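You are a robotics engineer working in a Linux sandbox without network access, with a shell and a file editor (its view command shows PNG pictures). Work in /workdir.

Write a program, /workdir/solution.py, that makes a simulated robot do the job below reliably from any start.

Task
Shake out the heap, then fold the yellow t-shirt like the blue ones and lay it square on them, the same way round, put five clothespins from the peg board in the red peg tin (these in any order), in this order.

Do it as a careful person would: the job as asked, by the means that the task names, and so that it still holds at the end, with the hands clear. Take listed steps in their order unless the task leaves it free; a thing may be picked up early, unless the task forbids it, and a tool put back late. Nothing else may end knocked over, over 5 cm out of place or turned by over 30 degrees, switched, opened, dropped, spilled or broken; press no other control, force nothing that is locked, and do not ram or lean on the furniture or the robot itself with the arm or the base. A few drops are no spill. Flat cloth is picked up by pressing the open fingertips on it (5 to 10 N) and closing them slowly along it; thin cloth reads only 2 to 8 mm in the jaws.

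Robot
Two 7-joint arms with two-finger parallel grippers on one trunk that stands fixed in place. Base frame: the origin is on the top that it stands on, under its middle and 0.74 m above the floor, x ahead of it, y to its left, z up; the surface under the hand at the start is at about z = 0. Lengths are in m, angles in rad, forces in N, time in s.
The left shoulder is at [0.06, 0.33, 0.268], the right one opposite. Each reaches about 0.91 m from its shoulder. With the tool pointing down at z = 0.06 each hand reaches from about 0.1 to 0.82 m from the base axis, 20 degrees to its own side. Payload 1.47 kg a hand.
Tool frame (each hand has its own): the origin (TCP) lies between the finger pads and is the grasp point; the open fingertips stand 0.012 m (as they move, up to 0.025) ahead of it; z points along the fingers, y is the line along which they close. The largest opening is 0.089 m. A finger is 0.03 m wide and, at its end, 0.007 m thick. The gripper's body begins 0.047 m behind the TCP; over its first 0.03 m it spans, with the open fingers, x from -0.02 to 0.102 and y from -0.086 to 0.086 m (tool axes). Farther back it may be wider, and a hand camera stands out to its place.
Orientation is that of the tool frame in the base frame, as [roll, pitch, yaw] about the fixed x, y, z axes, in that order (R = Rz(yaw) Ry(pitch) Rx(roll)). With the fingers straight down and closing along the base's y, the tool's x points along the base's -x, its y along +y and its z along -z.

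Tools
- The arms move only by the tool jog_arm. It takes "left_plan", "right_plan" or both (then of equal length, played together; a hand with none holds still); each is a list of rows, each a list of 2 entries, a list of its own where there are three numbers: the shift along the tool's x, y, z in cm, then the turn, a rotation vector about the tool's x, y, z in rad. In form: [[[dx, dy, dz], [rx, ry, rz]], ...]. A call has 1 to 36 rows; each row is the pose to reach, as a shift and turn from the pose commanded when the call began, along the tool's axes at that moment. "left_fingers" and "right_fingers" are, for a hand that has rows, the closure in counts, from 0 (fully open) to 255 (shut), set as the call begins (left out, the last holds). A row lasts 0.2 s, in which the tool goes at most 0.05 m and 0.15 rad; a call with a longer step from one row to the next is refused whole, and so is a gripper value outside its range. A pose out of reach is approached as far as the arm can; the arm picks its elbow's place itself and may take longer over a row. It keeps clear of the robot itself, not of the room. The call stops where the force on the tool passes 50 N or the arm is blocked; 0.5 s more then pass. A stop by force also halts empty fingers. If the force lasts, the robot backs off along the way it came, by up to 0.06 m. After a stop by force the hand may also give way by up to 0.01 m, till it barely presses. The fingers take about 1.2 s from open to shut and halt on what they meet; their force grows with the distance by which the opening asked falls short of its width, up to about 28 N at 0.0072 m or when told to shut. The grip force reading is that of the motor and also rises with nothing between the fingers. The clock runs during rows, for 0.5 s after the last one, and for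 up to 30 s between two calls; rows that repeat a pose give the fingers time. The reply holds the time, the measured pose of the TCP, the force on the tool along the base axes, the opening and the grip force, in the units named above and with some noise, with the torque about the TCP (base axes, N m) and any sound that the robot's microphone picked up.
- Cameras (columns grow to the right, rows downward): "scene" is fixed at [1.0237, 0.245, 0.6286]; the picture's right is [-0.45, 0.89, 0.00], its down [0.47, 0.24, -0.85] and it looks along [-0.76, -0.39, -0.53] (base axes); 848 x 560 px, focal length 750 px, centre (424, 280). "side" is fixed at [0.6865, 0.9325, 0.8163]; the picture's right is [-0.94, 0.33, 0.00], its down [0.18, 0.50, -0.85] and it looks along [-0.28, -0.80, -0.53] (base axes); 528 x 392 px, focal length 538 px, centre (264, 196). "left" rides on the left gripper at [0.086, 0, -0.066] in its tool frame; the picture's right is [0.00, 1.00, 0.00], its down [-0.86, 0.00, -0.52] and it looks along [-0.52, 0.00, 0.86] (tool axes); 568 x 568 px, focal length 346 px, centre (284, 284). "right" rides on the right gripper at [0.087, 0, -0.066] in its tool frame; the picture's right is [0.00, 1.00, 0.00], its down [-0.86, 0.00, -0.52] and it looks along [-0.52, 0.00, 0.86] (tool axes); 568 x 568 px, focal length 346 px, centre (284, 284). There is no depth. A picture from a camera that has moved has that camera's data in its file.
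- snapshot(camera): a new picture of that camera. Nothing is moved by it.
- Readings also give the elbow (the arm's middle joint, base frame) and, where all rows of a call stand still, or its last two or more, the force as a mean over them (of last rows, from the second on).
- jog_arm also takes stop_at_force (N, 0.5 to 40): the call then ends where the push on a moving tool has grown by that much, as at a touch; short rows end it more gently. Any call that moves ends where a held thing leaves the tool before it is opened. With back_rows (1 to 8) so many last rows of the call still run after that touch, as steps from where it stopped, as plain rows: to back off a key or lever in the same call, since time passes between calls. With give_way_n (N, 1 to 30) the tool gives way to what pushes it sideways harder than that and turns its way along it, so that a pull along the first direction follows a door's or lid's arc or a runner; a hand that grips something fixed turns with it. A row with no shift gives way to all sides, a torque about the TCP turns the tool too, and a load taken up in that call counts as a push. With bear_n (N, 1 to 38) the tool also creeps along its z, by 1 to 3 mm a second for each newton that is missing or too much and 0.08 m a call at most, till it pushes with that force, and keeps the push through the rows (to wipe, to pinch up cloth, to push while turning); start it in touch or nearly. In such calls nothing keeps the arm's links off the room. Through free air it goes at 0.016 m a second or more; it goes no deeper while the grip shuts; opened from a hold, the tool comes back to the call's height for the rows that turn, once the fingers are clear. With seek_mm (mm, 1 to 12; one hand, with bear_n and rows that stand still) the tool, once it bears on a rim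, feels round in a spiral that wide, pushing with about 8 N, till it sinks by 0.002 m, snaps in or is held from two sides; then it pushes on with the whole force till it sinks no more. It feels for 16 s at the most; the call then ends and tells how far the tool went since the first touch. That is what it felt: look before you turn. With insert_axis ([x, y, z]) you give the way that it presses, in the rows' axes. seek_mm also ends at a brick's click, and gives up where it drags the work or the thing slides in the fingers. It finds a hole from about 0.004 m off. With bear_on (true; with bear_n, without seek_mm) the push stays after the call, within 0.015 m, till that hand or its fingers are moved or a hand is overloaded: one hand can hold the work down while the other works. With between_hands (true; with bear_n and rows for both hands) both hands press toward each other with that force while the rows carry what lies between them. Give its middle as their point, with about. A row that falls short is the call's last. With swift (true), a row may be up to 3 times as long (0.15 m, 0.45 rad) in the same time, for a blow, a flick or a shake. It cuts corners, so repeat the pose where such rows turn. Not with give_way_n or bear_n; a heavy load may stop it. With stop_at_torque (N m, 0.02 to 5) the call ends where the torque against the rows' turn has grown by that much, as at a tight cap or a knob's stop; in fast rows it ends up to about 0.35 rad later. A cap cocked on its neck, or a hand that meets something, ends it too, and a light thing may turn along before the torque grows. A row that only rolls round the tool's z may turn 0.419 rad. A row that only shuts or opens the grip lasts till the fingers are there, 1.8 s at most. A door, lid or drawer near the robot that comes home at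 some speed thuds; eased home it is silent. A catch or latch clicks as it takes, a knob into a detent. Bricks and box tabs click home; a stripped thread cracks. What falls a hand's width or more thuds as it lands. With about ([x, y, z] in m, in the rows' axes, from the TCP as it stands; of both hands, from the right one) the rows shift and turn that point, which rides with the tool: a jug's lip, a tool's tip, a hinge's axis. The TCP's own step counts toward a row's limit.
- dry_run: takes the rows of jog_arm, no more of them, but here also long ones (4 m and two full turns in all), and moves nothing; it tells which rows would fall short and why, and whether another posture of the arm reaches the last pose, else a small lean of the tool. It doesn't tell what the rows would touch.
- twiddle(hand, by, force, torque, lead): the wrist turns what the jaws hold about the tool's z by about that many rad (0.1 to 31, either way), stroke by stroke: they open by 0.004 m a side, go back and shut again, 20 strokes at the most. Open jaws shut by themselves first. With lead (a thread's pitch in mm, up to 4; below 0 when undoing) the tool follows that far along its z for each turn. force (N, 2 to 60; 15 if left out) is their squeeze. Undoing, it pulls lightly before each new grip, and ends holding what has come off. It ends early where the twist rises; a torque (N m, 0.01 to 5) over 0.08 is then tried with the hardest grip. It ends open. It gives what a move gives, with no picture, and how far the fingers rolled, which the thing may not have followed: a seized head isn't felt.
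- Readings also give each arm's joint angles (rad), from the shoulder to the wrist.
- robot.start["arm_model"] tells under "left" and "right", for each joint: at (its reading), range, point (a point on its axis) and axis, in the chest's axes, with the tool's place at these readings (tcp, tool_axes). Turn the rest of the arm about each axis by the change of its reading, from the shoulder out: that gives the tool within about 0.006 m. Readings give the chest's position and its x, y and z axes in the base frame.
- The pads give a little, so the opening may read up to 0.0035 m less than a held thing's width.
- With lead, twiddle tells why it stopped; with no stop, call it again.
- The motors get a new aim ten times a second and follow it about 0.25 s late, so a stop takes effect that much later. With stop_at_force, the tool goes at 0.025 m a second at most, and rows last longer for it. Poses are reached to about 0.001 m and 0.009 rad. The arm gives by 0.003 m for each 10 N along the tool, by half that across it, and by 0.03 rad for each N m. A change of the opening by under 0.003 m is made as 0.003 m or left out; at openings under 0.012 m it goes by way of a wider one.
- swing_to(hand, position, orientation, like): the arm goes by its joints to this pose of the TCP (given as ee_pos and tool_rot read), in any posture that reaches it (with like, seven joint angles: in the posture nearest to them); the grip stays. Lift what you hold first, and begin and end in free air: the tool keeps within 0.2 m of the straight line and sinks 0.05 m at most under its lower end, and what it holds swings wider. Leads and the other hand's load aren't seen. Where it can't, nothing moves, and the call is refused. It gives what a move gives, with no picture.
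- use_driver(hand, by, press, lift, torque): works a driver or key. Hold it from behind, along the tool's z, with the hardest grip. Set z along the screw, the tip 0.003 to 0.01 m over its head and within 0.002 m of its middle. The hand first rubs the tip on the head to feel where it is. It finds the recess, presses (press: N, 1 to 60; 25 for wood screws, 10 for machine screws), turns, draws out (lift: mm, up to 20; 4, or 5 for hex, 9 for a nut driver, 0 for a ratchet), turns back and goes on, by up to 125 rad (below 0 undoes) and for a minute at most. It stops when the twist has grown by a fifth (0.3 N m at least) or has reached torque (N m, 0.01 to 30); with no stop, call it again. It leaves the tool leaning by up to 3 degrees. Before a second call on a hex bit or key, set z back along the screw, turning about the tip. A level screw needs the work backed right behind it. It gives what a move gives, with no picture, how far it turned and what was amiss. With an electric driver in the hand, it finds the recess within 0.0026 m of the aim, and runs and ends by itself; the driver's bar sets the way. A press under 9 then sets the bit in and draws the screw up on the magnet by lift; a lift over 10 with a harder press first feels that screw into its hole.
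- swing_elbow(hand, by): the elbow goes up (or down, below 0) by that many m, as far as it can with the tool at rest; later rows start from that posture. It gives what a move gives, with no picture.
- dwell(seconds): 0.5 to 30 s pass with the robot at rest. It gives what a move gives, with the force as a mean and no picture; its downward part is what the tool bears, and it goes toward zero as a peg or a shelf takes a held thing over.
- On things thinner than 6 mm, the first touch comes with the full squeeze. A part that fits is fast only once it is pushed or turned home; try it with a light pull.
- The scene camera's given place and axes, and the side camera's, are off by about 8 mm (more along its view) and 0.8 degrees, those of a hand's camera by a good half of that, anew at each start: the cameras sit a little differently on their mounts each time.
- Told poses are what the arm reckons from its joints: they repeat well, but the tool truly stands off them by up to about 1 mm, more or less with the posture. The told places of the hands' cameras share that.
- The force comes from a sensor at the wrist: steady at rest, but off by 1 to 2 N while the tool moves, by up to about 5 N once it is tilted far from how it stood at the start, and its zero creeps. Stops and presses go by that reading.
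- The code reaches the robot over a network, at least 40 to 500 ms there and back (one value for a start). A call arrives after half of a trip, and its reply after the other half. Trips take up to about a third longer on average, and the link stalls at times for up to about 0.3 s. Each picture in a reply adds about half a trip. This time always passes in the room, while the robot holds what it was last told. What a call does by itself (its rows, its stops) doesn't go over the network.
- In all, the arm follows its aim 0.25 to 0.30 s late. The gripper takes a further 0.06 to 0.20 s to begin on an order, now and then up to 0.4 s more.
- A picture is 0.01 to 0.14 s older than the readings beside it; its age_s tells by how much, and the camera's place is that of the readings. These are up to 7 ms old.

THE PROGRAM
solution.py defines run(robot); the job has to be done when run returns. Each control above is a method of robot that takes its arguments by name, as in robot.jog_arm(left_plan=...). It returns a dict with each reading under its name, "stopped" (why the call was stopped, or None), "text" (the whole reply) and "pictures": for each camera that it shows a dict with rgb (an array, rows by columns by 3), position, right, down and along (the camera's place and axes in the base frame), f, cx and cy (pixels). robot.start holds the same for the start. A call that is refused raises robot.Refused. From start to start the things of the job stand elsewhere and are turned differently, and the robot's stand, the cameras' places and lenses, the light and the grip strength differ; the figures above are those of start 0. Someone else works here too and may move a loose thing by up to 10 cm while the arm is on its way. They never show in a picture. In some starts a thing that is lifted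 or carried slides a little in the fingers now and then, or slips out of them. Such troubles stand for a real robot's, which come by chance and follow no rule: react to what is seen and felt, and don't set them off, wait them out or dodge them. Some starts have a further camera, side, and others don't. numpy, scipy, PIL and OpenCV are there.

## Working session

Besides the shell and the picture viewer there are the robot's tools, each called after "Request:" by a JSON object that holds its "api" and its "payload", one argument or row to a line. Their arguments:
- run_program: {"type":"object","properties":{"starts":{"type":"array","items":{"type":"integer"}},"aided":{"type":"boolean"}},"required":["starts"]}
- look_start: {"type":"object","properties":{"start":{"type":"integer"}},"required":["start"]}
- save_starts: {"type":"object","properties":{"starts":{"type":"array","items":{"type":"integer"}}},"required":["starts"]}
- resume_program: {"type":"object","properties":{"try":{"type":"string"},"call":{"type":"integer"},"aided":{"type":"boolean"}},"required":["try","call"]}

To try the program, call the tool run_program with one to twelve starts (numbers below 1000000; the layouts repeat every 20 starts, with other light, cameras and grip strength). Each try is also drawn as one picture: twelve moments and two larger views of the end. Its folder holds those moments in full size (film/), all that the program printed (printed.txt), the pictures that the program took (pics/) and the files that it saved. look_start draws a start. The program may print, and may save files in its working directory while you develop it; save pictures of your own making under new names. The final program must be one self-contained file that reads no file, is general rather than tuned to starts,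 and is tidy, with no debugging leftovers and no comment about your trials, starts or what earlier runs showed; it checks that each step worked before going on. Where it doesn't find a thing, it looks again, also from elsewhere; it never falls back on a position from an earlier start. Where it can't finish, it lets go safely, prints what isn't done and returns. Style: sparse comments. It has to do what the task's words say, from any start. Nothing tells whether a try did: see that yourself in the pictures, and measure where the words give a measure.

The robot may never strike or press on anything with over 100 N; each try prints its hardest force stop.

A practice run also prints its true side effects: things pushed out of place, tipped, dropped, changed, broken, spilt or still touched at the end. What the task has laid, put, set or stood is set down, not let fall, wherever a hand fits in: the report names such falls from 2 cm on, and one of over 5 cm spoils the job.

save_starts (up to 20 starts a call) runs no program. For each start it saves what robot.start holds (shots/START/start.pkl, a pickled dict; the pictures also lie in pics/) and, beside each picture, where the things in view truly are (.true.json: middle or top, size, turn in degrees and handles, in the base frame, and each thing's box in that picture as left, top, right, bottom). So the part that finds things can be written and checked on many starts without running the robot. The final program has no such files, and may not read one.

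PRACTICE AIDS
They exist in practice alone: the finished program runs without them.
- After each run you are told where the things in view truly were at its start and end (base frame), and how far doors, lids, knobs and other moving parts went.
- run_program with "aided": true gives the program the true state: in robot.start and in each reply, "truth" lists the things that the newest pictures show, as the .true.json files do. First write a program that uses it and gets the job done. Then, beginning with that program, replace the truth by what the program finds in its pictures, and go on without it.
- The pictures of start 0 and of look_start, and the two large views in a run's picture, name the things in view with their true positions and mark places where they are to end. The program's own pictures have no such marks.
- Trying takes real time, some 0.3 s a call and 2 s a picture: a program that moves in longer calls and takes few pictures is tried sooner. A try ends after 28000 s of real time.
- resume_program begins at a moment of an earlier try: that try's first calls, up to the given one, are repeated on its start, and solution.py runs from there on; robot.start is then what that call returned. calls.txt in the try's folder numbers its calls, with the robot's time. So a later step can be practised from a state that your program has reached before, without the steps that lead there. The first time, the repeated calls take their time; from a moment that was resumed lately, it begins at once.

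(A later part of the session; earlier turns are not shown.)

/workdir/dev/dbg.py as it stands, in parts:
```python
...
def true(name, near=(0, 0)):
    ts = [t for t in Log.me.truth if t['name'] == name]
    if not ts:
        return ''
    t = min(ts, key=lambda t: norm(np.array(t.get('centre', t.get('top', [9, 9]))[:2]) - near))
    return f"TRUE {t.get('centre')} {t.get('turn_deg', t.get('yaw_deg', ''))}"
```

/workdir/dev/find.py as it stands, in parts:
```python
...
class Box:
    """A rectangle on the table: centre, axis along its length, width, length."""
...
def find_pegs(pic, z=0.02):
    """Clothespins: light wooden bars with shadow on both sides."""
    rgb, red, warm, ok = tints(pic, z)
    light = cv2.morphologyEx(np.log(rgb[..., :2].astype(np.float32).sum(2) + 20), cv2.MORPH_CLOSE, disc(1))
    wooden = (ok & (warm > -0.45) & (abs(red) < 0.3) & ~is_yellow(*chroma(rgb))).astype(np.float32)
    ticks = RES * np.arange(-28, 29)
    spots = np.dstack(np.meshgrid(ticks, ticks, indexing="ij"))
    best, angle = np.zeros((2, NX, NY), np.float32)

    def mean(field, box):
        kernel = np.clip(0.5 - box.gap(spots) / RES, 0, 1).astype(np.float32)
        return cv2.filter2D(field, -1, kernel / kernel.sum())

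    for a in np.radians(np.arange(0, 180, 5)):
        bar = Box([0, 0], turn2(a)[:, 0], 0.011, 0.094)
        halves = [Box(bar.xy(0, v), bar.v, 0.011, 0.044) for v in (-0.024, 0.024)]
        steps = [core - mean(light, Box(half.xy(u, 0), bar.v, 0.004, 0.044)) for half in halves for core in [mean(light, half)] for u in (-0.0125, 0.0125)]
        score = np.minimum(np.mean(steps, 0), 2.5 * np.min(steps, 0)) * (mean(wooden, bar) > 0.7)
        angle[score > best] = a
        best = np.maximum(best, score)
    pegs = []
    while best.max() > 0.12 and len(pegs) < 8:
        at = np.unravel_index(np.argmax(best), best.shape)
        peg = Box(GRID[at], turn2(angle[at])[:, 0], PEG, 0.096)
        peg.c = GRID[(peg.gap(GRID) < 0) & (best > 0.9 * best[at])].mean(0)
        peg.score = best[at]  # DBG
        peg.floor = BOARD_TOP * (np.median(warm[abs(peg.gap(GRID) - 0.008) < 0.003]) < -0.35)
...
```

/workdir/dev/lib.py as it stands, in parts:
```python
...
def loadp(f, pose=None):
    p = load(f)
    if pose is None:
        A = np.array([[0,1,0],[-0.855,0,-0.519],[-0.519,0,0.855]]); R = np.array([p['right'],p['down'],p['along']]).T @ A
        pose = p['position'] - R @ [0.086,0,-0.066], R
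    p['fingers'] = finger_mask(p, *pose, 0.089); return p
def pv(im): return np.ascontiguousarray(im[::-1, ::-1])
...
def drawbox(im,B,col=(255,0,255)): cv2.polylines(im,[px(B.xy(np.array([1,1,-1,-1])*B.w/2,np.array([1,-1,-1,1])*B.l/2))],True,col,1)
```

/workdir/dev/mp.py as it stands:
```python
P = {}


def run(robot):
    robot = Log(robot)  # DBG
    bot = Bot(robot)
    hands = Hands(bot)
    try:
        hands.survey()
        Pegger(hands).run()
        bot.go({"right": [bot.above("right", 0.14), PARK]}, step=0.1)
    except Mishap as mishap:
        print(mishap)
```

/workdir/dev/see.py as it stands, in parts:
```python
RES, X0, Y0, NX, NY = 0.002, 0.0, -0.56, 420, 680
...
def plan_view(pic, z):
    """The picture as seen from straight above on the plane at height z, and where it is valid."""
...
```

```bash
cd /workdir/dev; cat see.py job.py main.py
```

```text
RES, X0, Y0, NX, NY = 0.002, 0.0, -0.56, 420, 680
GRID = np.dstack(np.meshgrid(X0 + RES * np.arange(NX), Y0 + RES * np.arange(NY), indexing="ij"))


def cell(xy):
    return (np.asarray(xy)[..., :2] - [X0, Y0]) / RES


def sample(field, xy):
    i = np.rint(cell(xy)).astype(int)
    return field[np.clip(i[..., 0], 0, NX - 1), np.clip(i[..., 1], 0, NY - 1)]


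def finger_mask(pic, p, R, opening):
    mask = np.zeros(pic["rgb"].shape[:2], np.uint8)
    for s in (1, -1):
        rings = ((0.022, tip(opening) + 0.006, 0.014), (0.026, -0.02, 0.03), (0.04, -0.045, 0.06))
        pts = np.array([[a * x, s * (opening / 2 + y), z] for x, z, out in rings for a in (1, -1) for y in (-0.008, out)])
        cv2.fillConvexPoly(mask, cv2.convexHull(np.rint(project(pic, p + pts @ R.T)).astype(np.int32)), 1)
    red = cv2.GaussianBlur(pic["rgb"][..., 0], (0, 0), 1)
    mask &= grown(closed(red < 0.55 * np.percentile(red, 70), 5), 3)
    mask[-40:] = 1
    return mask


def plan_view(pic, z):
    """The picture as seen from straight above on the plane at height z, and where it is valid."""
    P = np.dstack([GRID, np.full((NX, NY), z)])
    u, v = project(pic, P).astype(np.float32).transpose(2, 0, 1)
    free = 1 - pic["fingers"]
    free[[0, -1]], free[:, [0, -1]] = 0, 0
    ok = (cv2.remap(free, u, v, cv2.INTER_NEAREST) > 0) & ((P - pic["position"]) @ pic["along"] > 0.02)
    return cv2.remap(pic["rgb"], u, v, cv2.INTER_LINEAR), ok


def chroma(rgb):
    L = np.log(cv2.GaussianBlur(rgb.astype(np.float32), (0, 0), 0.7) + 4)
    return L[..., 0] - L[..., 1], L[..., 1] - L[..., 2]


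def is_yellow(rg, gb):
    return (gb - 1.3 * rg > 0.25) & (gb > 0.55) & (rg > 0.05)


def tints(pic, z):
    """A plan view, its redness and warmth relative to the table's wood, and its valid part."""
    rgb, ok = plan_view(pic, z)
    rg, gb = chroma(rgb)
    wood = ok & ~is_yellow(rg, gb) & (rg > 0.12) & (rg < 0.7) & (gb > 0.12)
    if wood.sum() < 100:
        return rgb, 0 * rg, 0 * rg, ok & False
    return rgb, rg - np.median(rg[wood]), rg + gb - np.median((rg + gb)[wood]), ok


def disc(r):
    return cv2.getStructuringElement(cv2.MORPH_ELLIPSE, (2 * r + 1, 2 * r + 1))


def opened(mask, r):
    return cv2.morphologyEx(mask.astype(np.uint8), cv2.MORPH_OPEN, disc(r)) > 0


def closed(mask, r):
    return cv2.morphologyEx(mask.astype(np.uint8), cv2.MORPH_CLOSE, disc(r)) > 0


def grown(mask, r):
    return cv2.dilate(mask.astype(np.uint8), disc(r)) > 0


def blobs(mask):
    n, lab, stats, _ = cv2.connectedComponentsWithStats(mask.astype(np.uint8))
    return (lab == 1 + k for k in np.argsort(-stats[1:, 4]))


def biggest(mask):
    return next(blobs(mask), mask & False)


def area(mask):
    return mask.sum() * RES ** 2


def outline(mask):
    c = max(cv2.findContours(mask.astype(np.uint8), cv2.RETR_EXTERNAL, cv2.CHAIN_APPROX_NONE)[0], key=len)[:, 0]
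    return GRID[c[:, 1], c[:, 0]]


def hull(mask):
    out = np.zeros(mask.shape, np.uint8)
    if mask.any():
        cv2.fillConvexPoly(out, cv2.convexHull(cv2.findNonZero(mask.astype(np.uint8))), 1)
    return out > 0


def whole(mask, ok):
    return mask.any() and not (grown(mask, 2) & ~ok).any()


def distance(mask):
    """Distance to the mask, negative inside it."""
    outside, inside = (cv2.distanceTransform(m.astype(np.uint8), cv2.DIST_L2, 5) for m in (~mask, mask))
    return np.clip((outside - inside) * RES, -1, 1)


def shirt_mask(rgb, ok):
    """The yellow shirt and the red motif on its chest."""
    rg, gb = chroma(rgb)
    yellow = opened(ok & is_yellow(rg, gb), 1)
    near, motif = grown(biggest(yellow), 3), yellow & False
    for blob in blobs(opened(ok & (rg > 0.75), 1)):
        if area(blob) < 0.007 and near[grown(blob, 3) & ~blob].mean() > 0.5:
            motif |= blob
    return ndi.binary_fill_holes(biggest(closed(yellow | grown(motif, 1), 1))), motif


class Cloth:
    """The yellow shirt in a picture from above."""

    def __init__(self, pic, z=0.004):
        self.pic = pic
        self.rgb, ok = plan_view(pic, z)
        self.mask, self.motif = shirt_mask(self.rgb, ok)
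        self.area = area(self.mask)
        self.found = self.area > 0.004
        if self.found:
            self.whole = whole(self.mask, ok)
            self.edge = outline(self.mask)
            self.pts = GRID[self.mask]
            self.centre = self.pts.mean(0)
            self.fill = cv2.filter2D(self.mask.astype(np.float32), -1, disc(18) / np.float32(disc(18).sum()))

    def corner(self, guess, outward, r=0.04):
        near = self.edge[norm(self.edge - guess) < r]
        p = near[np.argmax(near @ outward)] if len(near) else None
        return p if p is not None and sample(self.fill, p) < 0.42 else None

    def hem(self, a, b, r=0.04):
        """The hem's corners, if they lie free near these two places."""
        along = unit(a - b)
        out = np.array([along[1], -along[0]])
        out *= np.sign(out @ (a - self.centre))
        a, b = self.corner(a, out + along, r), self.corner(b, out - along, r)
        return (a, b) if a is not None and b is not None and 0.25 < norm(a - b) < 0.36 else None

    def inward(self, p, r=0.04):
        return unit(self.pts[norm(self.pts - p) < r].mean(0) - p)

    def ends(self):
        e = self.edge[::2]
        i, j = np.unravel_index(np.argmax(norm(e[:, None] - e)), (len(e), len(e)))
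        return e[i], e[j]

    def tips(self):
        """Corners of the outline, sharpest first."""
        fill, out = sample(self.fill, self.edge), []
        for k in np.argsort(fill):
            if fill[k] < 0.48 and all(norm(self.edge[k] - p) > 0.04 for p in out):
                out.append(self.edge[k])
        return out


class Room:
    """What stands on the table besides the shirt, and where the table ends."""

    def __init__(self, posts):
        self.taken, self.bare = np.zeros((2, NX, NY), bool)
        self.posts = np.min([norm(GRID - p) for p in posts], 0)

    def update(self, pic):
        rgb, red, warm, ok = tints(pic, 0.0)
        ok &= ~grown(shirt_mask(rgb, ok)[0], 3) & (self.posts > 0.12)
        glare = rgb[..., 0] > 240
        thing = ndi.binary_fill_holes(opened(closed(opened(ok & ((warm < -0.3 - 0.2 * glare) | (red > 0.35)), 1), 6), 4))
        self.taken = np.where(ok, thing, self.taken)
        self.bare |= biggest(opened(ok & ~thing, 6))
        table = hull(self.bare) | (GRID[..., 0] < 0.3)
        self.to_edge = distance(~table)
        self.to_thing = np.minimum(distance(self.taken & (self.to_edge > 0.012)), self.posts - 0.075)


LOOK, HANG, HANG_Z = np.array([0.35, 0.18]), np.array([0.45, 0.17]), 0.54
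PARK, REST = (np.array([0.28, -0.3, 0.3]), down(0.2)), (np.array([0.3, 0.33, 0.32]), down())
SIDE = {"left": -1, "right": 1}


class Hands:
    """Looking at the shirt, pinching it and letting it go."""

    def __init__(self, bot):
        self.bot = bot
        self.room = Room([bot.base[h][:2] for h in HANDS] + [np.zeros(2)])

    def survey(self):
        b = self.bot
        b.go({"left": [([0.4, 0.16, 0.4], down())], "right": [([0.4, -0.25, 0.35], down(0.3))]}, step=0.09)
        b.swing("right", PARK)
        b.swing("left", over(LOOK, 0.6))
        self.room.update(b.calibrate("left", LOOK + [0.05, 0], 0.58, -np.pi / 2))

    def picture(self, xy=LOOK, z=0.6):
        b = self.bot
        b.go({"left": [b.above("left", 0.13), over(xy, z)], "right": [b.above("right", 0.13), PARK]}, step=0.12, fingers={h: WIDE for h in HANDS}, hold=1)
        pic = b.snap("left")
        self.room.update(pic)
        for h in HANDS:
            if abs(b.last[h + "_joint angles"][2]) > 1.15:
                b.swing(h, b.cmd[h])
        return pic

    def look(self, xy=LOOK, z=0.004):
        places, best = [xy, [0.45, 0.42], [0.45, -0.02]], None
        for _ in range(3):
            cloth = Cloth(self.picture(places.pop(0)), z)
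            if cloth.found and (cloth.whole or best is not None):
                return cloth if best is None or cloth.area > best.area else best
            if cloth.found:
                best = cloth
                places.insert(0, np.clip(cloth.centre - [0.06, 0], [0.3, -0.02], [0.5, 0.5]))
        if best is None:
            raise Mishap("the yellow shirt is not in view")
        return best

    def crowding(self, pose, opening):
        """How deep the hand, in this pose, would stand in other things or in the table."""
        p, R = pose
        rings = ((tip(opening), 0.008), (0.0, 0.017), (-0.024, 0.026))
        fingers = [[x, s * (opening / 2 + out), z] for z, out in rings for x in (-0.017, 0.017) for s in (1, -1)]
        body = [[x, s * y, -0.047] for x, y in ((-0.02, 0.086), (0.02, 0.086), (0.06, 0.04), (0.102, 0.04)) for s in (1, -1)]
        pts = p + np.array(fingers + body) @ R.T
        depth = np.minimum(0.006 - sample(self.room.to_thing, pts), TIN_TOP + 0.005 - pts[:, 2])
        return max(0, depth.max(), 0.015 - pts[len(fingers):, 2].min(), 0.08 - sample(self.room.posts, pts).min(),
                   -sample(self.room.to_edge, pts[:4]).min())

    def grip(self, h, edge, inward, inset=0.038, width=0.045, extra=None, twists=(0, 0.5, -0.5, 1.0, -1.0, np.pi / 2), pitch=0.0):
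        """The best way to pinch the cloth at a point of its edge. The inner finger stays put while the other gathers."""
        b, options = self.bot, []
        for twist in twists:
            axis = turn2(twist) @ inward
            for deeper in (0, 0.012, 0.025, 0.04):
                xy = edge + (max(inset - width / 2, 0.018 * abs(np.sin(twist))) + deeper) * inward
                shift = axis * width / 2 * np.cos(twist)
                az = b.azimuth(h, xy)
                for s in (1, -1):
                    yaw = az + wrap(heading(axis) + s * np.pi / 2 - az)
                    pose = b.tips_at(h, xy, 0.003, yaw, width, True, pitch)
                    g = SimpleNamespace(h=h, xy=xy, shift=shift, at=xy + shift, axis=axis, inward=inward, yaw=yaw, width=width, pitch=pitch, twist=twist)
                    g.cost = (0.25 * abs(twist) + 15 * deeper + 0.7 * norm(split(pose[1])[1]) + 0.05 * abs(yaw - az) + 4 * max(0, abs(yaw - az) - 2.3)
                              + 300 * self.crowding(pose, width) + 5 * (not b.reaches(h, *pose)) + (extra(g) if extra else 0))
                    options.append(g)
        return min(options, key=lambda g: g.cost)

    def pinch(self, *grips, z=0.01):
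        b, hands = self.bot, [g.h for g in grips]
        log('pinch', [(g.h, g.xy, round(g.yaw, 2), round(g.twist, 2), round(g.cost, 2)) for g in grips])  # DBG
        if max(g.cost for g in grips) > 3:
            raise Mishap("no room to pinch the shirt there")
        spot = lambda g, height: b.tips_at(g.h, g.xy, height, g.yaw, g.width, True, g.pitch)
        b.go({g.h: [b.above(g.h, 0.12), spot(g, 0.11), spot(g, z + 0.05)] for g in grips}, step=0.1, fingers={g.h: g.width for g in grips}, hold=1)
        b.tare()
        b.go({g.h: [spot(g, z)] for g in grips}, step=0.03)
        level = b.bear(hands, 7)
        b.play({g.h: [(b.cmd[g.h][0] + np.r_[g.shift, 0] * t, b.cmd[g.h][1]) for t in (0.4, 0.8, 1, 1)] for g in grips}, {h: 0 for h in hands}, bear_n=level)
        if not all(b.holds(h) for h in hands):
            raise Mishap("the pinch caught no cloth")

    def release(self, sweeps, opening=0.026, length=0.036):
        """Open a little and brush the gathered cloth out; sweeps gives each hand's direction."""
        b, ways = self.bot, {}
        b.set_fingers(sweeps, opening)
        for h, d in sweeps.items():
            p, R = b.cmd[h]
            ends = [p + np.r_[d, 0] * length * t - [0, 0, 0.002] for t in (1, 0.6, 0.3)]
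            end = next((q for q in ends if self.crowding((q, R), opening) == 0), p)
            ways[h] = [(end, R), (end + [0, 0, 0.04], R)]
        b.go(ways, step=0.025)

    def let_go(self):
        """After a mishap: lower what is still held, open, and rise."""
        b = self.bot
        for _ in range(3):
            try:
                high = [h for h in HANDS if b.holds(h) and b.cmd[h][0][2] > 0.15]
                if len(high) == 1:
                    h, other = high[0], HANDS[high[0] == "left"]
                    clear = PARK if other == "right" else over([0.42, 0.5], 0.5)
                    b.go({other: [b.above(other, 0.13), clear]}, step=0.09, fingers={other: 0.04})
                    b.go({h: [b.tips_at(h, [0.52, 0.17], b.cmd[h][0][2], 0.0), b.tips_at(h, [0.27, 0.14], 0.07, 0.0)]})
                elif high:
                    b.go({h: [(np.r_[b.cmd[h][0][:2], 0.12], b.cmd[h][1])] for h in high})
                shut = [h for h in HANDS if b.asked[h] < 0.02]
                if shut:
                    b.set_fingers(shut, 0.03)
                b.go({h: [b.above(h, 0.16)] for h in HANDS})
                return
            except Mishap:
                b.asked = {h: 0.01 for h in HANDS}


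class Spreader:
    """From a heap to a shirt that lies flat on its chest, its collar away from the robot."""

    def __init__(self, hands):
        self.hands, self.bot, self.room = hands, hands.bot, hands.room
        self.rng = np.random.default_rng(0)

    def run(self):
        last, laid, relaid, hems = None, None, 0, 0
        for _ in range(P["tries"]):
            try:
                cloth = self.hands.look()
                fit = Fit(cloth, flat=True)
                flat = fit.score > 0.8 and cloth.area > 0.112
                log('flatfit', round(fit.score, 3))  # DBG
                fit = fit if flat else Fit(cloth)
                known = fit.score > 0.83 and cloth.area > 0.066
                hem = (laid and not flat and cloth.hem(*laid, r=0.06)) or (known and cloth.hem(*fit.keys[:2]))
                corners = [cloth.corner(k, unit(k - cloth.centre), 0.05) for k in fit.keys[::-1]] if known else [None] * 4
                ends, face_up = cloth.ends(), area(cloth.motif) > 0.0006
                log('STATE', last, 'flat', flat, 'score', round(fit.score, 2), 'area', round(cloth.area, 3), 'hem', hem, 'corners', corners, 'len', round(norm(ends[0] - ends[1]), 3), 'up', face_up, tee())  # DBG
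                before, last, laid = last, None, None
                if flat and hem and not face_up and fit.up[0] > 0.7:
                    frame = shirt_frame(cloth, fit)
                    if self.ready(cloth, frame, relaid):
                        return cloth, frame
                    relaid += 1
                hems = hems + 1 if hem and hems < 5 else 0
                if hems:
                    laid = self.by_hem(cloth, *hem, face_up if flat else None)
                elif all(c is not None for c in corners[:2]) and norm(corners[0] - corners[1]) > 0.26 and before != "sleeves":
                    last = "sleeves"
                    self.by_ends(cloth, *corners[:2])
                elif before == "tip" and norm(ends[0] - ends[1]) > 0.42:
                    last = "ends"
                    self.by_ends(cloth, *ends)
                else:
                    far = [max(ends, key=lambda p: p[0])] if before == "tip" else []
< truncated lines 340-378 >
...wo ends are true corners."""
        b, h = self.bot, "left"
        grips = [self.hands.grip(h, p, cloth.inward(p)) for p in tips[:6] or [cloth.edge[0]]]
        g = min(enumerate(grips), key=lambda kg: kg[1].cost + 0.2 * kg[0] + self.rng.uniform(0, 0.3) + 3 * (kg[1].xy[1] < -0.08))[1]
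        self.hands.pinch(g)
        shape = np.array([[0.03, -0.03], [0.09, 0.25], [0.08, 0.5], [-0.08, 0.5], [-0.09, 0.25], [-0.03, -0.03]])
        site = self.site(shape, 0, np.arange(-0.4, 0.6, 0.1), [(h, (0, 0)), (h, (0, 0.5))], best=0.3, room=0.07)
        yaw = site.yaw + np.pi / 2 * np.sign(g.yaw - b.azimuth(h, g.xy))
        b.go({h: [b.above(h, 0.2), b.tips_at(h, [0.55, 0.2], 0.65, yaw)]}, step=0.08)
        self.shake([h])
        if not b.holds(h):
            raise Mishap("the shirt slipped")
        b.go({h: [b.tips_at(h, site.xy(0, 0.56), 0.53, yaw), b.tips_at(h, site.xy(0, 0.28), 0.28, yaw), b.tips_at(h, site.c, 0.02, yaw)]}, step=0.06)
        self.hands.release({h: -site.v})

    def hang(self, points, inwards, hem=False):
        """Pinch two points, lift them, draw the cloth between them taut and shake it."""
        b = self.bot
        order = (0, 1) if (points[0] - points[1]) @ [0.6, 1] > 0 else (1, 0)
        (p, q), inwards = [points[k] for k in order], [inwards[k] for k in order]
        a0, grips = heading(p - q) - np.pi / 2, []
        for h, here, there, inward in zip(HANDS, (p, q), (q, p), inwards):
            def aloft(g, toward=unit(there - here)):
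                return g.yaw - a0 + (0 if hem else wrap(heading(toward) - heading(g.inward)))

            def extra(g, toward=unit(there - here)):
                facing = max(turn2(g.yaw)[:, 0] @ toward, SIDE[g.h] * np.sin(aloft(g)))
                strain = 2 * max(0, abs(aloft(g) - b.azimuth(g.h, HANG - [0.15, SIDE[g.h] * 0.17])) - 2.2)
                return strain + (-0.1 * facing if hem else 2 * max(0, facing - 0.4) * (norm(p - q) < 0.38))

            grips.append(self.hands.grip(h, here, inward, inset=0.028 if hem else 0.038, extra=extra))
            grips[-1].aloft = aloft(grips[-1])
        self.hands.pinch(*grips)
        self.grips, self.span = grips, norm(grips[0].at - grips[1].at) - 0.015
        mid = (grips[0].at + grips[1].at) / 2
        lift = {g.h: [b.tips_at(g.h, g.at, 0.11, g.yaw)] for g in grips}
        rest = self.path([((mid + HANG) / 2, a0 / 2, 0.36), (HANG, 0, HANG_Z)])
        b.go({h: lift[h] + rest[h] for h in HANDS}, step=0.07, hold=2)
        pull = lambda: (b.force("right")[1] - b.force("left")[1]) / 2
        slack = pull()
        while pull() - slack < 1.5:
            self.span += 0.022
            if self.span > 0.54 or not all(b.holds(h) for h in HANDS):
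                raise Mishap("the shirt slipped")
            b.go(self.path([(HANG, 0, HANG_Z)]), hold=2)
        log('stretched', round(self.span, 3), round(pull() - slack, 2), 'slack', round(slack, 2), 'from', round(norm(grips[0].at - grips[1].at), 3))  # DBG
        self.span -= (pull() - slack - 0.8) / 200
        b.go(self.path([(HANG, 0, HANG_Z)]))
        self.shake(HANDS)
        return -a0

    def path(self, stations):
        return {g.h: [self.bot.tips_at(g.h, xy - turn2(a)[:, 1] * SIDE[g.h] * self.span / 2, z, g.aloft + a) for xy, a, z in stations] for g in self.grips}

    def lay(self, site, stations, sweep=None):
        self.bot.go(self.path([(site.xy(0, v), site.yaw, z) for v, z in stations]), step=0.055)
        self.hands.release({h: SIDE[h] * site.u if sweep is None else sweep * site.v for h in HANDS})

    def by_ends(self, cloth, p, q):
        self.hang((p, q), (cloth.inward(p), cloth.inward(q)))
        w = self.span / 2
        shape = np.array([[w + 0.03, -0.02], [w + 0.03, 0.03], [0.17, 0.1], [0.17, 0.33]])
        reach = [("left", (-w, 0)), ("right", (w, 0)), ("right", (0.15, 0.3))]
        self.lay(self.site(np.vstack([shape, shape[::-1] * [-1, 1]]), self.span, np.arange(-0.5, 0.21, 0.07), reach), [(0.44, 0.39), (0.22, 0.2), (0, 0.016)])

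    def by_hem(self, cloth, p, q, face_up):
        """Lay the shirt out from its hem. If its chest would end on top, set the hem down crosswise for the hands to change places."""
        along = unit(q - p)
        inward = np.array([along[1], -along[0]])
        inward *= np.sign(inward @ (cloth.centre - p))
        turned = self.hang((p + 0.018 * along, q - 0.018 * along), (inward, inward), hem=True)
        w = self.span / 2
        reach = [("left", (-w, 0)), ("right", (w, 0))]
        if motif_shows(self.bot.snap("scene"), HANG, HANG_Z) if face_up is None else face_up == ((turn2(turned) @ inward)[0] > 0):
            shape = np.array([[0.19, 0.04], [0.22, -0.22], [-0.22, -0.22], [-0.19, 0.04]])
            site = self.site(shape, self.span, [1.45, 1.57], reach, best=1.5)
            self.lay(site, [(-0.11, 0.44), (-0.14, 0.17), (0, 0.016)], 1)
            return site.xy(-0.155, 0.02), site.xy(0.155, 0.02)
        site = self.site(SHAPE - [0, 0.02], self.span, np.arange(-0.45, 0.21, 0.05), reach + [("right", (0.075, 0.35))], best=-0.1)
        # Trailing the shoulders outward first swings the sleeves to the side that ends on top.
        self.lay(site, [(0.17, 0.46), (0.44, 0.17), (0.47, 0.45), (0.24, 0.23), (0, 0.016)], -1)
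        return site.xy(-0.155, -0.01), site.xy(0.155, -0.01)


class Folder:
    """Folds the flat shirt: both sides in, then the collar half over the hem half."""

    def __init__(self, hands, pile):
        self.hands, self.bot, self.pile = hands, hands.bot, pile

    def run(self, cloth, frame):
        for k in (-1, 1):
            cloth = self.fold_side(cloth, frame, k)
        self.fold_in_half(cloth, frame)

    def fold_side(self, cloth, frame, k):
        half = self.pile.w / 2
        level = frame.uv(self.outermost(cloth, frame, k, True))[1]
        for sleeve in (False, True):
            for _ in range(3):
                edge = self.outermost(cloth, frame, k, sleeve)
                u, v = frame.uv(edge)
                log('side', k, sleeve, round(u, 3), round(v, 3))  # DBG
                if k * u < half + 0.028:
                    break
                land = frame.xy(2 * k * (half + P['Ws']) - u, max(v, level) + P['dv']) if sleeve else frame.xy(2 * k * (half + P['Wh']) - u, v)
                try:
                    self.fold_over(edge, land, -k * frame.u, 0.022 if sleeve else 0.016)
                except Mishap as mishap:
                    log('MISHAP', mishap)  # DBG
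                    self.hands.let_go()
                cloth = self.hands.look()
            else:
                raise Mishap("a side of the shirt would not fold")
        return cloth

    @staticmethod
    def outermost(cloth, frame, k, sleeve):
        u, v = frame.uv(cloth.edge).T
        return cloth.edge[np.argmax(np.where(v > 0.2, k * u + P['sv'] * v, -1) if sleeve else np.where(abs(v - P['hv']) < 0.004, k * u, -1))]

    def fold_over(self, edge, land, inward, low):
        b, h = self.bot, "left"
        g = self.hands.grip(h, edge, inward, inset=0.028, width=0.042)
        self.hands.pinch(g)
        p = g.at
        q = land + (p - edge) - 2 * ((p - edge) @ inward) * inward
        rise = 0.45 * norm(q - p)
        b.go({h: [b.tips_at(h, p + (q - p) * t, z, g.yaw, level=True) for t, z in ((0.05, 0.02), (0.4, max(rise, 0.025)), (0.6, max(rise + 0.005, 0.025)), (1, low))]}, step=0.035)
        self.hands.release({h: inward * (abs(g.twist) < 0.6)})

    def fold_in_half(self, cloth, frame):
        b, grips, ways = self.bot, [], {}
        u, v = frame.uv(cloth.edge).T
        log('strip', [(round(u[abs(v - t) < 0.004].min(), 3), round(u[abs(v - t) < 0.004].max(), 3)) for t in np.arange(0.03, 0.37, 0.04)], tee())  # DBG
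        ends = [frame.xy(np.mean([np.median(u[(abs(v - t) < 0.05) & (k * u > 0.03)]) for k in (1, -1)]), t) for t in (0.08, 0.32)]
        strip = Box(ends[0], ends[1] - ends[0], 0, 0)
        u, v = strip.uv(cloth.edge).T
        collar = np.percentile(v[(abs(u) < 0.07) & (v > 0.2)], 90)
        line = collar - P['top']
        shoulder = lambda across: v[abs(u - across) < 0.005].max(initial=0)
        half = next((w for w in np.arange(0.074, 0.06, -0.003) if min(shoulder(k * (w + 0.008)) for k in (1, -1)) > collar - 0.04), 0.06)
        log('half', round(half, 3), 'collar', round(collar, 3), 'hem', round(v.min(), 3), 'shoulders', [round(shoulder(k * half), 3) for k in (-1, 1)])  # DBG
        for h, k in SIDE.items():
            inward = turn2(-k * P['slant']) @ -strip.v
            outward = lambda g: 9 * (turn2(g.yaw)[:, 0] @ strip.u * k < 0) - 4 * max(0, abs(g.yaw - b.azimuth(h, g.xy)) - 2.3)
            edge = strip.xy(k * half, np.clip(shoulder(k * half), collar - 0.035, collar))
            grips.append(self.hands.grip(h, edge, inward, inset=P['hin'], width=0.045, extra=outward, twists=(0,), pitch=-0.2))
        apart = lambda h, xy, z, yaw: b.tips_at(h, xy + SIDE[h] * 0.1 * strip.u, z, yaw)
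        b.go({g.h: [apart(g.h, g.xy - 0.05 * strip.v, 0.18, g.yaw)] for g in grips}, step=0.1)
        self.hands.pinch(*grips, z=0.014)
        for g in grips:
            su, sv = strip.uv(g.at)
            land, rise = strip.xy(su + SIDE[g.h] * P['wide'], 2 * line - sv), 0.9 * (sv - line)
            az = b.azimuth(g.h, land - 0.04 * strip.v)
            g.land, g.end = land, np.clip(g.yaw + 2 * SIDE[g.h] * P['slant'], az - 2.9, az + 2.9)
            ways[g.h] = [b.tips_at(g.h, g.at + (land - g.at) * t, z, g.yaw + (g.end - g.yaw) * t, pitch=g.pitch) for t, z in ((0.03, 0.025), (0.42, rise), (0.55, rise), (1, 0.026))]
        b.go(ways, step=0.033)
        self.hands.release({h: unit(P['fan'] * k * strip.u - strip.v) for h, k in SIDE.items()}, opening=0.03)
        b.go({g.h: [b.above(g.h, 0.13), apart(g.h, g.land + 0.1 * strip.v, 0.22, g.end)] for g in grips}, step=0.09)


class Stacker:
    """Slides the folded shirt to a corner of the pile and draws it up onto the pile by its own leading corner."""
    LAG = 0.165

    def __init__(self, hands):
        self.hands, self.bot, self.room = hands, hands.bot, hands.room

    def find_pile(self, guess=None):
        xy = np.array([0.5, 0.45]) if guess is None else guess.c
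        for other in ([0.4, 0.3], [0.5, 0.1], [0.35, 0.55], [0.5, 0.45]):
            pic = self.hands.picture(xy, 0.56)
            pile, mask = find_pile(pic), blue_mask(pic)[0]
            if pile and norm(pile.c - xy) < 0.06:
                log('pile', pile.c, round(np.degrees(pile.yaw), 1), round(pile.w, 3), round(pile.l, 3))  # DBG
                return pile
            xy = GRID[mask].mean(0) if mask.any() else other
        raise Mishap("the blue pile was not found")

    def packet(self, xy, like, z=0.018):
        cloth = self.hands.look([max(xy[0], 0.35), xy[1]], z)
        box = Box.snug(cloth.pts, like)
        outer = Box.round(cloth.mask, like)  # DBG
        log('packet', box.c, round(np.degrees(box.yaw), 1), 'size', round(box.w, 3), round(box.l, 3), 'outer', round(outer.w, 3), round(outer.l, 3), 'fill', round(cloth.area / box.w / box.l, 3), 'out', round(box.gap(cloth.edge).max(), 3), 'motif', round(area(cloth.motif), 4), tee())  # DBG
        return cloth, box

    def berth(self, pile, packet):
        """Where the packet should lie before it is drawn up."""
        u = (pile.w + packet.w) / 2 + 0.03
        for v in np.arange(-u * packet.l / packet.w, -0.1, 0.005):
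            box = Box(pile.xy(u, v), pile.v, packet.w, packet.l)
            if box.gap(self.bot.base["left"]) > 0.08 and norm(box.xy(0, 0.025) - self.bot.base["left"][:2]) > 0.21:
                break
        return box

    def slide(self, packet, goal):
        b, h = self.bot, "left"
        spot = lambda box, z: b.tips_at(h, box.xy(0, 0.025), z, box.yaw, WIDE, True)
        b.go({h: [spot(packet, 0.1), spot(packet, 0.07)]}, step=0.1, fingers={h: WIDE}, hold=1)
        b.tare()
        b.go({h: [spot(packet, 0.025)]}, step=0.03)
        level = b.bear([h], 5)
        b.go({h: [spot(goal, 0.025 + b.cmd[h][0][2] - spot(packet, 0.025)[0][2])]}, step=0.018, bear_n=level)
        b.go({h: [b.above(h, 0.09)]})

    def steer(self, start, end, angle, goal):
        """The waypoint by which a towed packet, trailing at this angle now, arrives trailing at the goal angle."""
        def miss(via, a=angle):
            for leg in (via - start, end - via):
                a = heading(leg) + 2 * np.arctan(np.tan(wrap(a - heading(leg)) / 2) * np.exp(-norm(leg) / self.LAG))
            return abs(wrap(a - goal))
        return min((end + turn2(goal) @ [-0.2, e] for e in np.arange(-0.05, 0.05, 0.001)), key=miss)

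    def tow(self, cloth, packet, pile):
        b, h = self.bot, "left"
        corner = cloth.edge[np.argmax(cloth.edge @ (packet.v - packet.u))]
        inward = unit(packet.c - corner)
        g = self.hands.grip(h, corner, inward, inset=0.045, width=0.06, twists=(0,))
        self.hands.pinch(g, z=0.02)
        turn = wrap(pile.yaw - packet.yaw) + P['turn']
        ahead = turn2(turn) @ -inward
        end = pile.xy(*packet.uv(g.at) + P['lead'])
        via = self.steer(g.at, end, heading(-inward), heading(ahead))
        log('tow', g.at, via, end, 'turn', round(turn, 3))  # DBG
        stations = ((g.at + 0.012 * unit(via - g.at), 0.035, 0), (g.at + 0.04 * unit(via - g.at), 0.066, 0.1), (via, 0.072, 0.5), (end - 0.04 * ahead, 0.068, 0.9), (end, 0.056, 1))
        b.go({h: [b.tips_at(h, xy, z, g.yaw + turn * t, level=True) for xy, z, t in stations]}, step=0.025)
        b.set_fingers([h], 0.04)
        b.go({h: [b.tips_at(h, end + s * ahead, z, g.yaw + turn, 0.04, True) for s, z in ((0.04, 0.062), (0.05, 0.12))]}, step=0.03)

    def run(self, frame, pile):
        cloth, packet = self.packet(frame.xy(0, 0.1), frame.v)
        for _ in range(3):
            goal = self.berth(pile, packet)
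            if norm(goal.c - packet.c) < 0.012 and abs(wrap(goal.yaw - packet.yaw)) < 0.08:
                break
            self.slide(packet, goal)
            cloth, packet = self.packet(goal.c, goal.v)
        self.tow(cloth, packet, pile)
        cloth, packet = self.packet(pile.c, pile.v, PILE_TOP + 0.015)
        u, v = pile.uv(cloth.edge).T  # DBG
        log('RESULT off', pile.uv(packet.c), 'turn', round(np.degrees(wrap(packet.yaw - pile.yaw)), 1), 'edges', np.array([-u.min() - pile.w / 2, u.max() - pile.w / 2, -v.min() - pile.l / 2, v.max() - pile.l / 2]))  # DBG


P = dict(Ws=-0.001, Wh=0.007, dv=0.01, sv=0.1, hv=0.04, top=0.234, hin=0.028, slant=0.15, wide=0.004, fan=0.25, turn=-0.065, lead=[-0.005, 0.011], tries=12)


def run(robot):
    robot = Log(robot)  # DBG
    bot = Bot(robot)
    hands = Hands(bot)
    stacker = Stacker(hands)
    try:
        hands.survey()
        pile = stacker.find_pile()
        cloth, frame = Spreader(hands).run()
        log('FOLD')  # DBG
        Folder(hands, pile).run(cloth, frame)
        stacker.run(frame, pile)
    except Mishap as mishap:
        print(mishap)
        hands.let_go()
```

View /workdir/runs/018_start1/pics/021_right.png

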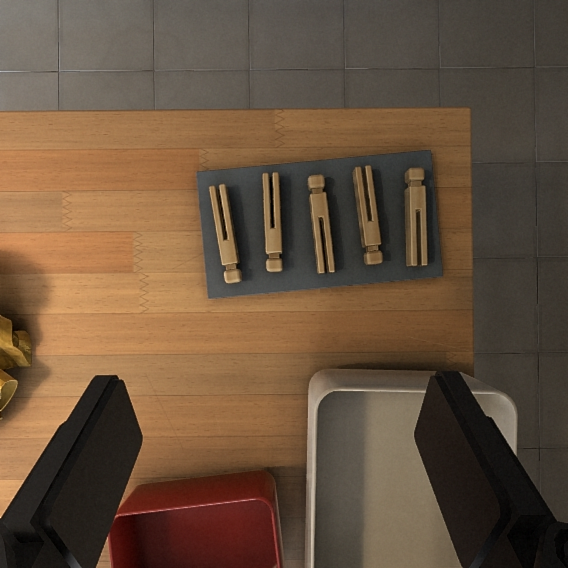

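View /workdir/runs/018_start1/pics/024_right.png

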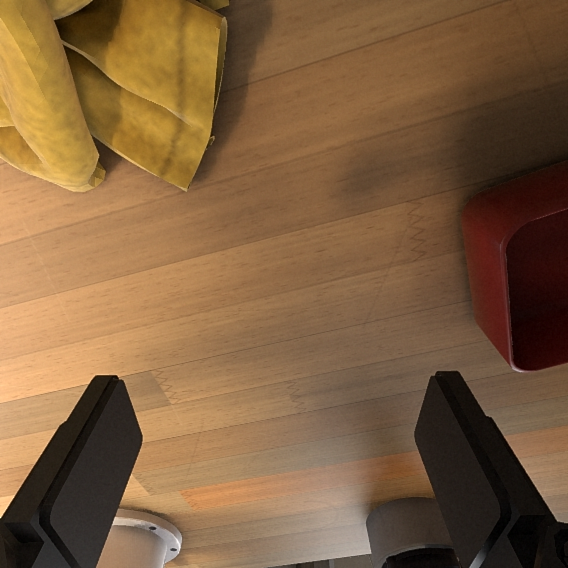

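```bash
cd /workdir/dev; sed -n 128,172p job.py; cat lib.py; cat mk.sh lg.sh; cat ../runs/018_start1/pics/024_right.json
```

```text
    def run(self):
        last, laid, relaid, hems = None, None, 0, 0
        for _ in range(P["tries"]):
            try:
                cloth = self.hands.look()
                fit = Fit(cloth, flat=True)
                flat = fit.score > 0.8 and cloth.area > 0.112
                log('flatfit', round(fit.score, 3))  # DBG
                fit = fit if flat else Fit(cloth)
                known = fit.score > 0.83 and cloth.area > 0.066
                hem = (laid and not flat and cloth.hem(*laid, r=0.06)) or (known and cloth.hem(*fit.keys[:2]))
                corners = [cloth.corner(k, unit(k - cloth.centre), 0.05) for k in fit.keys[::-1]] if known else [None] * 4
                ends, face_up = cloth.ends(), area(cloth.motif) > 0.0006
                log('STATE', last, 'flat', flat, 'score', round(fit.score, 2), 'area', round(cloth.area, 3), 'hem', hem, 'corners', corners, 'len', round(norm(ends[0] - ends[1]), 3), 'up', face_up, tee())  # DBG
                before, last, laid = last, None, None
                if flat and hem and not face_up and fit.up[0] > 0.7:
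                    frame = shirt_frame(cloth, fit)
                    if self.ready(cloth, frame, relaid):
                        return cloth, frame
                    relaid += 1
                hems = hems + 1 if hem and hems < 5 else 0
                if hems:
                    laid = self.by_hem(cloth, *hem, face_up if flat else None)
                elif all(c is not None for c in corners[:2]) and norm(corners[0] - corners[1]) > 0.26 and before != "sleeves":
                    last = "sleeves"
                    self.by_ends(cloth, *corners[:2])
                elif before == "tip" and norm(ends[0] - ends[1]) > 0.42:
                    last = "ends"
                    self.by_ends(cloth, *ends)
                else:
                    far = [max(ends, key=lambda p: p[0])] if before == "tip" else []
                    self.by_tip(cloth, far + [c for c in corners if c is not None] + cloth.tips())
                    last = "tip"
            except Mishap as mishap:
                log('MISHAP', mishap)  # DBG
                self.hands.let_go()
        raise Mishap("the shirt could not be spread out")

    def ready(self, cloth, frame, relaid):
        u, v = frame.uv(cloth.edge).T
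        sleeves = min(np.max(k * u[v > 0.2]) for k in (1, -1))
        reach = norm(frame.xy(0.075, 0.37) - self.bot.base["right"][:2])
        log('ready', 'sleeves', round(sleeves, 3), 'length', round(frame.l, 3), 'width', round(frame.w, 3), 'reach', round(reach, 3))  # DBG
        slack = 0.01 * relaid
        return sleeves > 0.185 - slack and frame.l > 0.385 - slack and frame.w > 0.28 - slack and reach < 0.73
exec(open('/workdir/dev/view.py').read())
for _f in ('kin','see','model','find','layouts'): exec(open(f'/workdir/dev/{_f}.py').read())
np.set_printoptions(precision=3, suppress=True, linewidth=200)
def loadp(f, pose=None):
    p = load(f)
    if pose is None:
        A = np.array([[0,1,0],[-0.855,0,-0.519],[-0.519,0,0.855]]); R = np.array([p['right'],p['down'],p['along']]).T @ A
        pose = p['position'] - R @ [0.086,0,-0.066], R
    p['fingers'] = finger_mask(p, *pose, 0.089); return p
def pv(im): return np.ascontiguousarray(im[::-1, ::-1])
def px(p): return np.rint(cell(p)[...,::-1]).astype(np.int32)
def drawbox(im,B,col=(255,0,255)): cv2.polylines(im,[px(B.xy(np.array([1,1,-1,-1])*B.w/2,np.array([1,-1,-1,1])*B.l/2))],True,col,1)
#!/bin/bash
cd /workdir/dev; cat base.py kin.py see.py model.py find.py dbg.py job.py peg.py "$@" > ../solution.py; python3 -m py_compile ../solution.py; date
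#!/bin/bash
# lg.sh run starts...: short logs
r=$1; shift
for s in "$@"; do echo "== $s"; awk '/^\[/{n=$1} /^(STATE|MISHAP|motif|ready|FOLD|packet|RESULT|REFUSED|peg|PEG|check|redo)/{print n, $0}' /workdir/runs/${r}_start$s/log.txt | sed -E 's/corners.*len/len/; s/hem \(\(.*\)\) len/hem YES len/; s/STATE //; s/flat False //' | cut -c1-${W:-150}; done
{"position": [0.4701, 0.0262, 0.2104], "right": [-0.2591, -0.9658, 0.0001], "down": [-0.8274, 0.222, 0.5158], "along": [-0.4982, 0.1336, -0.8567], "f": 345.5, "cx": 284.0, "cy": 284.0, "age_s": 0.045}
```

```bash
cd /workdir/dev; grep -m2 "peg seen" ../runs/018_start1/log.txt; cat > /tmp/t.py <<'E'
exec(open('/workdir/dev/lib.py').read())
p=loadp('/workdir/runs/018_start1/pics/021_right.png')
rgb,ok=plan_view(p,0.02)
im=rgb.copy(); im[~ok]//=3
for g in find_pegs(p): drawbox(im,g); print(g.c,g.score,g.floor)
cv2.imwrite('/workdir/tmp/a.png',cv2.resize(pv(im)[:300,300:],None,fx=2,fy=2)[...,::-1])
E
python3 /tmp/t.py; cat view.py | head -30
```

```text
peg seen [(([ 0.647, -0.211]), 0, (0.93), (0.008)), (([ 0.635, -0.164]), 10, (0.93), (0.008)), (([ 0.647, -0.258]), 5, (0.91), (0.008)), (([ 0.653, -0.305]), 5, (0.86), (0.008)), (([ 0.654, -0.353]), 0, (0.84), (0.008)), (([0.387, 0.047]), 165, (0.54), (0.008)), (([ 0.398, -0.08 ]), 145, (0.3), (0.0)), (([ 0.465, -0.249]), 170, (0.26), (0.0))]
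peg seen [(([ 0.647, -0.211]), 5, (0.94), (0.008)), (([ 0.635, -0.164]), 10, (0.91), (0.008)), (([ 0.646, -0.258]), 5, (0.91), (0.008)), (([ 0.653, -0.353]), 0, (0.88), (0.008)), (([ 0.653, -0.305]), 5, (0.85), (0.008)), (([0.39 , 0.046]), 165, (0.36), (0.008)), (([ 0.399, -0.082]), 145, (0.27), (0.0)), (([ 0.402, -0.244]), 0, (0.25), (0.0))]
[ 0.642 -0.207] 0.9298686 0.008
[ 0.631 -0.16 ] 0.91689265 0.008
[ 0.641 -0.255] 0.911345 0.008
[ 0.65  -0.301] 0.85915565 0.008
[ 0.649 -0.349] 0.8566015 0.008
[0.384 0.05 ] 0.5242276 0.008
[ 0.395 -0.078] 0.2742374 0.0
[ 0.467 -0.247] 0.23627591 0.0
import sys, json, glob, os, numpy as np, cv2
exec(open('/workdir/dev/base.py').read())
def load(f):
    p = {k: np.array(v) if isinstance(v, list) else v for k, v in json.load(open(f[:-4] + '.json')).items()}
    p['rgb'] = cv2.imread(f)[..., ::-1].copy(); return p
def pics(run, cam='*'):
    return [f for f in sorted(glob.glob(f'/workdir/runs/{run}/pics/*_{cam}.png')) if not os.path.basename(f).startswith('000')]
def ortho(p, z=0.005, x=(0.05, 0.76), y=(-0.12, 0.48), res=0.0016):
    X, Y = np.meshgrid(np.arange(x[1], x[0], -res), np.arange(y[1], y[0], -res), indexing='ij')
    uv = project(p, np.dstack([X, Y, X * 0 + z])).astype(np.float32)
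    return cv2.remap(p['rgb'], uv[..., 0], uv[..., 1], cv2.INTER_CUBIC)
def tile(rows, out='/workdir/tmp/a.png', maxw=1900):
    H = max(i.shape[0] for r in rows for i in r)
    rows = [np.hstack([np.pad(i, ((0, H - i.shape[0]), (0, 2), (0, 0))) for i in r]) for r in rows]
    W = max(r.shape[1] for r in rows)
    g = np.vstack([np.pad(r, ((0, 2), (0, W - r.shape[1]), (0, 0))) for r in rows])
    s = min(1, maxw / g.shape[1], 1500 / g.shape[0])
    if s < 1: g = cv2.resize(g, None, fx=s, fy=s, interpolation=cv2.INTER_AREA)
    cv2.imwrite(out, g[..., ::-1])
def label(im, t):
    im = np.ascontiguousarray(im).copy(); cv2.putText(im, str(t), (4, 18), 0, 0.6, (0, 0, 0), 3); cv2.putText(im, str(t), (4, 18), 0, 0.6, (255, 255, 255), 1); return im
```

View /workdir/tmp/a.png

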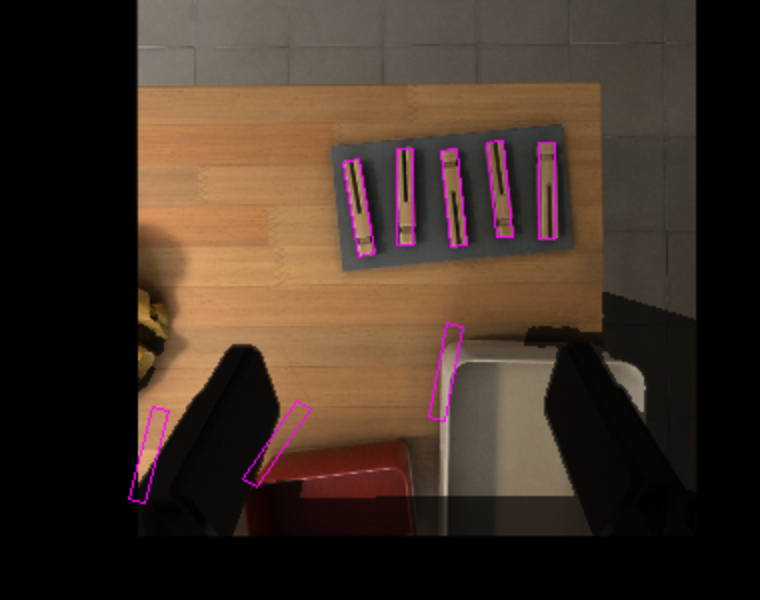

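```bash
cd /workdir/dev; python3 - <<'E'
s=open('find.py').read()
s=s.replace("""* (mean(wooden, bar) > 0.7)
""","""* (mean(wooden, bar) > 0.7) * (mean(hidden, Box([0, 0], bar.v, 0.03, 0.094)) < 0.03)
""")
s=s.replace("""    ticks = RES * np.arange(-28, 29)
""","""    hidden = (~ok).astype(np.float32)
    ticks = RES * np.arange(-28, 29)
""")
open('find.py','w').write(s)
s=open('dbg.py').read()
s=s.replace("t.get('turn_deg', t.get('yaw_deg', ''))","t.get('yaw', '')")
open('dbg.py','w').write(s)
E
python3 /tmp/t.py; ./mk.sh mp.py
```

```text
[ 0.642 -0.207] 0.9298686 0.008
[ 0.631 -0.16 ] 0.91689265 0.008
[ 0.641 -0.255] 0.911345 0.008
[ 0.65  -0.301] 0.85915565 0.008
[ 0.649 -0.349] 0.8566015 0.008
[ 0.467 -0.247] 0.23627591 0.0
[ 0.56  -0.229] 0.1355207 0.0
[ 0.627 -0.392] 0.13536096 0.0
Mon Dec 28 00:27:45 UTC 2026
```

Request:
{"api": "run_program", "payload": {
  "starts": [1],
  "aided": true
}}

```text
start 1: the program ran to its end; ended at 142 s after 79 calls; force stops 0; side effects: none; picture: runs/019_start1/film.png
truly, at the start (base frame, m): yellow t-shirt middle [0.549, 0.137, 0.032], its own corners (two of the hem, then the upper outer ends) [[0.545, 0.216, 0.001], [0.553, 0.144, 0.001], [0.451, 0.087, 0.001], [0.626, 0.192, 0.001]], the middle of its top edge [0.526, 0.052, 0.006], 21% lying open; clothespin middle [0.636, -0.166, 0.016], turned -171.0 degrees; peg tin top [0.337, -0.141, 0.004], turned 96.0 degrees; clothespin middle [0.653, -0.306, 0.016], turned -173.0 degrees; clothespin middle [0.651, -0.353, 0.016], turned 1.0 degrees; clothespin middle [0.647, -0.212, 0.016], turned -178.0 degrees; clothespin middle [0.645, -0.259, 0.016], turned 6.0 degrees; red peg tin middle [0.337, -0.141, 0.025], turned 96.0 degrees
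truly, at the end (base frame, m): yellow t-shirt middle [0.549, 0.137, 0.032], its own corners (two of the hem, then the upper outer ends) [[0.545, 0.216, 0.001], [0.553, 0.144, 0.001], [0.451, 0.087, 0.001], [0.626, 0.192, 0.001]], the middle of its top edge [0.526, 0.052, 0.006], 21% lying open; clothespin middle [0.357, -0.139, 0.012], turned -83.0 degrees; peg tin top [0.337, -0.141, 0.004], turned 96.0 degrees; clothespin middle [0.322, -0.142, 0.012], turned -83.0 degrees; clothespin middle [0.339, -0.141, 0.012], turned 97.0 degrees; clothespin middle [0.354, -0.133, 0.028], turned -62.0 degrees; clothespin middle [0.325, -0.152, 0.028], turned 120.0 degrees; washing tub middle [0.363, -0.327, 0.035], turned -2.0 degrees; red peg tin middle [0.337, -0.141, 0.025], turned 96.0 degrees; folded blue t-shirt middle [0.536, 0.544, 0.031], turned 111.0 degrees; folded blue t-shirt middle [0.533, 0.551, 0.01], turned 109.0 degrees
```

```bash
cd /workdir/dev; W=200 ./lg.sh 019 1
```

```text
== 1
[16] peg tin [ 0.337 -0.142] 96.7 0.112 0.152 TRUE [0.337, -0.141, 0.025] 96.0
[18] peg seen [(([ 0.647, -0.211]), 0, (0.93), (0.008)), (([ 0.635, -0.164]), 10, (0.92), (0.008)), (([ 0.645, -0.259]), 5, (0.89), (0.008)), (([ 0.654, -0.305]), 5, (0.88), (0.008)), (([ 0.653, -0.35
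[20] peg pick [ 0.637 -0.165] 10 0.79 0.008 TRUE [0.636, -0.166, 0.016] -171.0
[25] peg check 0.91 0.0
[26] peg put 0 short 0.0005 opening 0.0158
[30] peg tin [ 0.337 -0.142] 97.1 0.112 0.152 TRUE [0.337, -0.141, 0.025] 96.0
[32] peg pick [ 0.647 -0.211] 0 0.79 0.008 TRUE [0.647, -0.212, 0.016] -178.0
[37] peg check 0.94 0.0
[38] peg put 1 short 0.0001 opening 0.0158
[42] peg tin [ 0.337 -0.141] 97.1 0.112 0.152 TRUE [0.337, -0.141, 0.025] 96.0
[44] peg pick [ 0.647 -0.258] 5 0.8 0.008 TRUE [0.645, -0.259, 0.016] 6.0
[49] peg check 0.9 0.0
[50] peg put 2 short 0.0017 opening 0.0158
[54] peg tin [ 0.337 -0.142] 97.1 0.112 0.152 TRUE [0.337, -0.141, 0.025] 96.0
[56] peg pick [ 0.653 -0.305] 5 0.8 0.008 TRUE [0.653, -0.306, 0.016] -173.0
[61] peg check 0.84 0.0
[62] peg put 3 short -0.0005 opening 0.0158
[66] peg tin [ 0.337 -0.141] 96.7 0.112 0.152 TRUE [0.337, -0.141, 0.025] 96.0
[68] peg pick [ 0.654 -0.353] 0 0.89 0.008 TRUE [0.651, -0.353, 0.016] 1.0
[73] peg check 0.95 0.0
[74] peg put 4 short 0.0047 opening 0.0158
[78] peg tin [ 0.338 -0.142] 96.9 0.112 0.152 TRUE [0.337, -0.141, 0.025] 96.0
```

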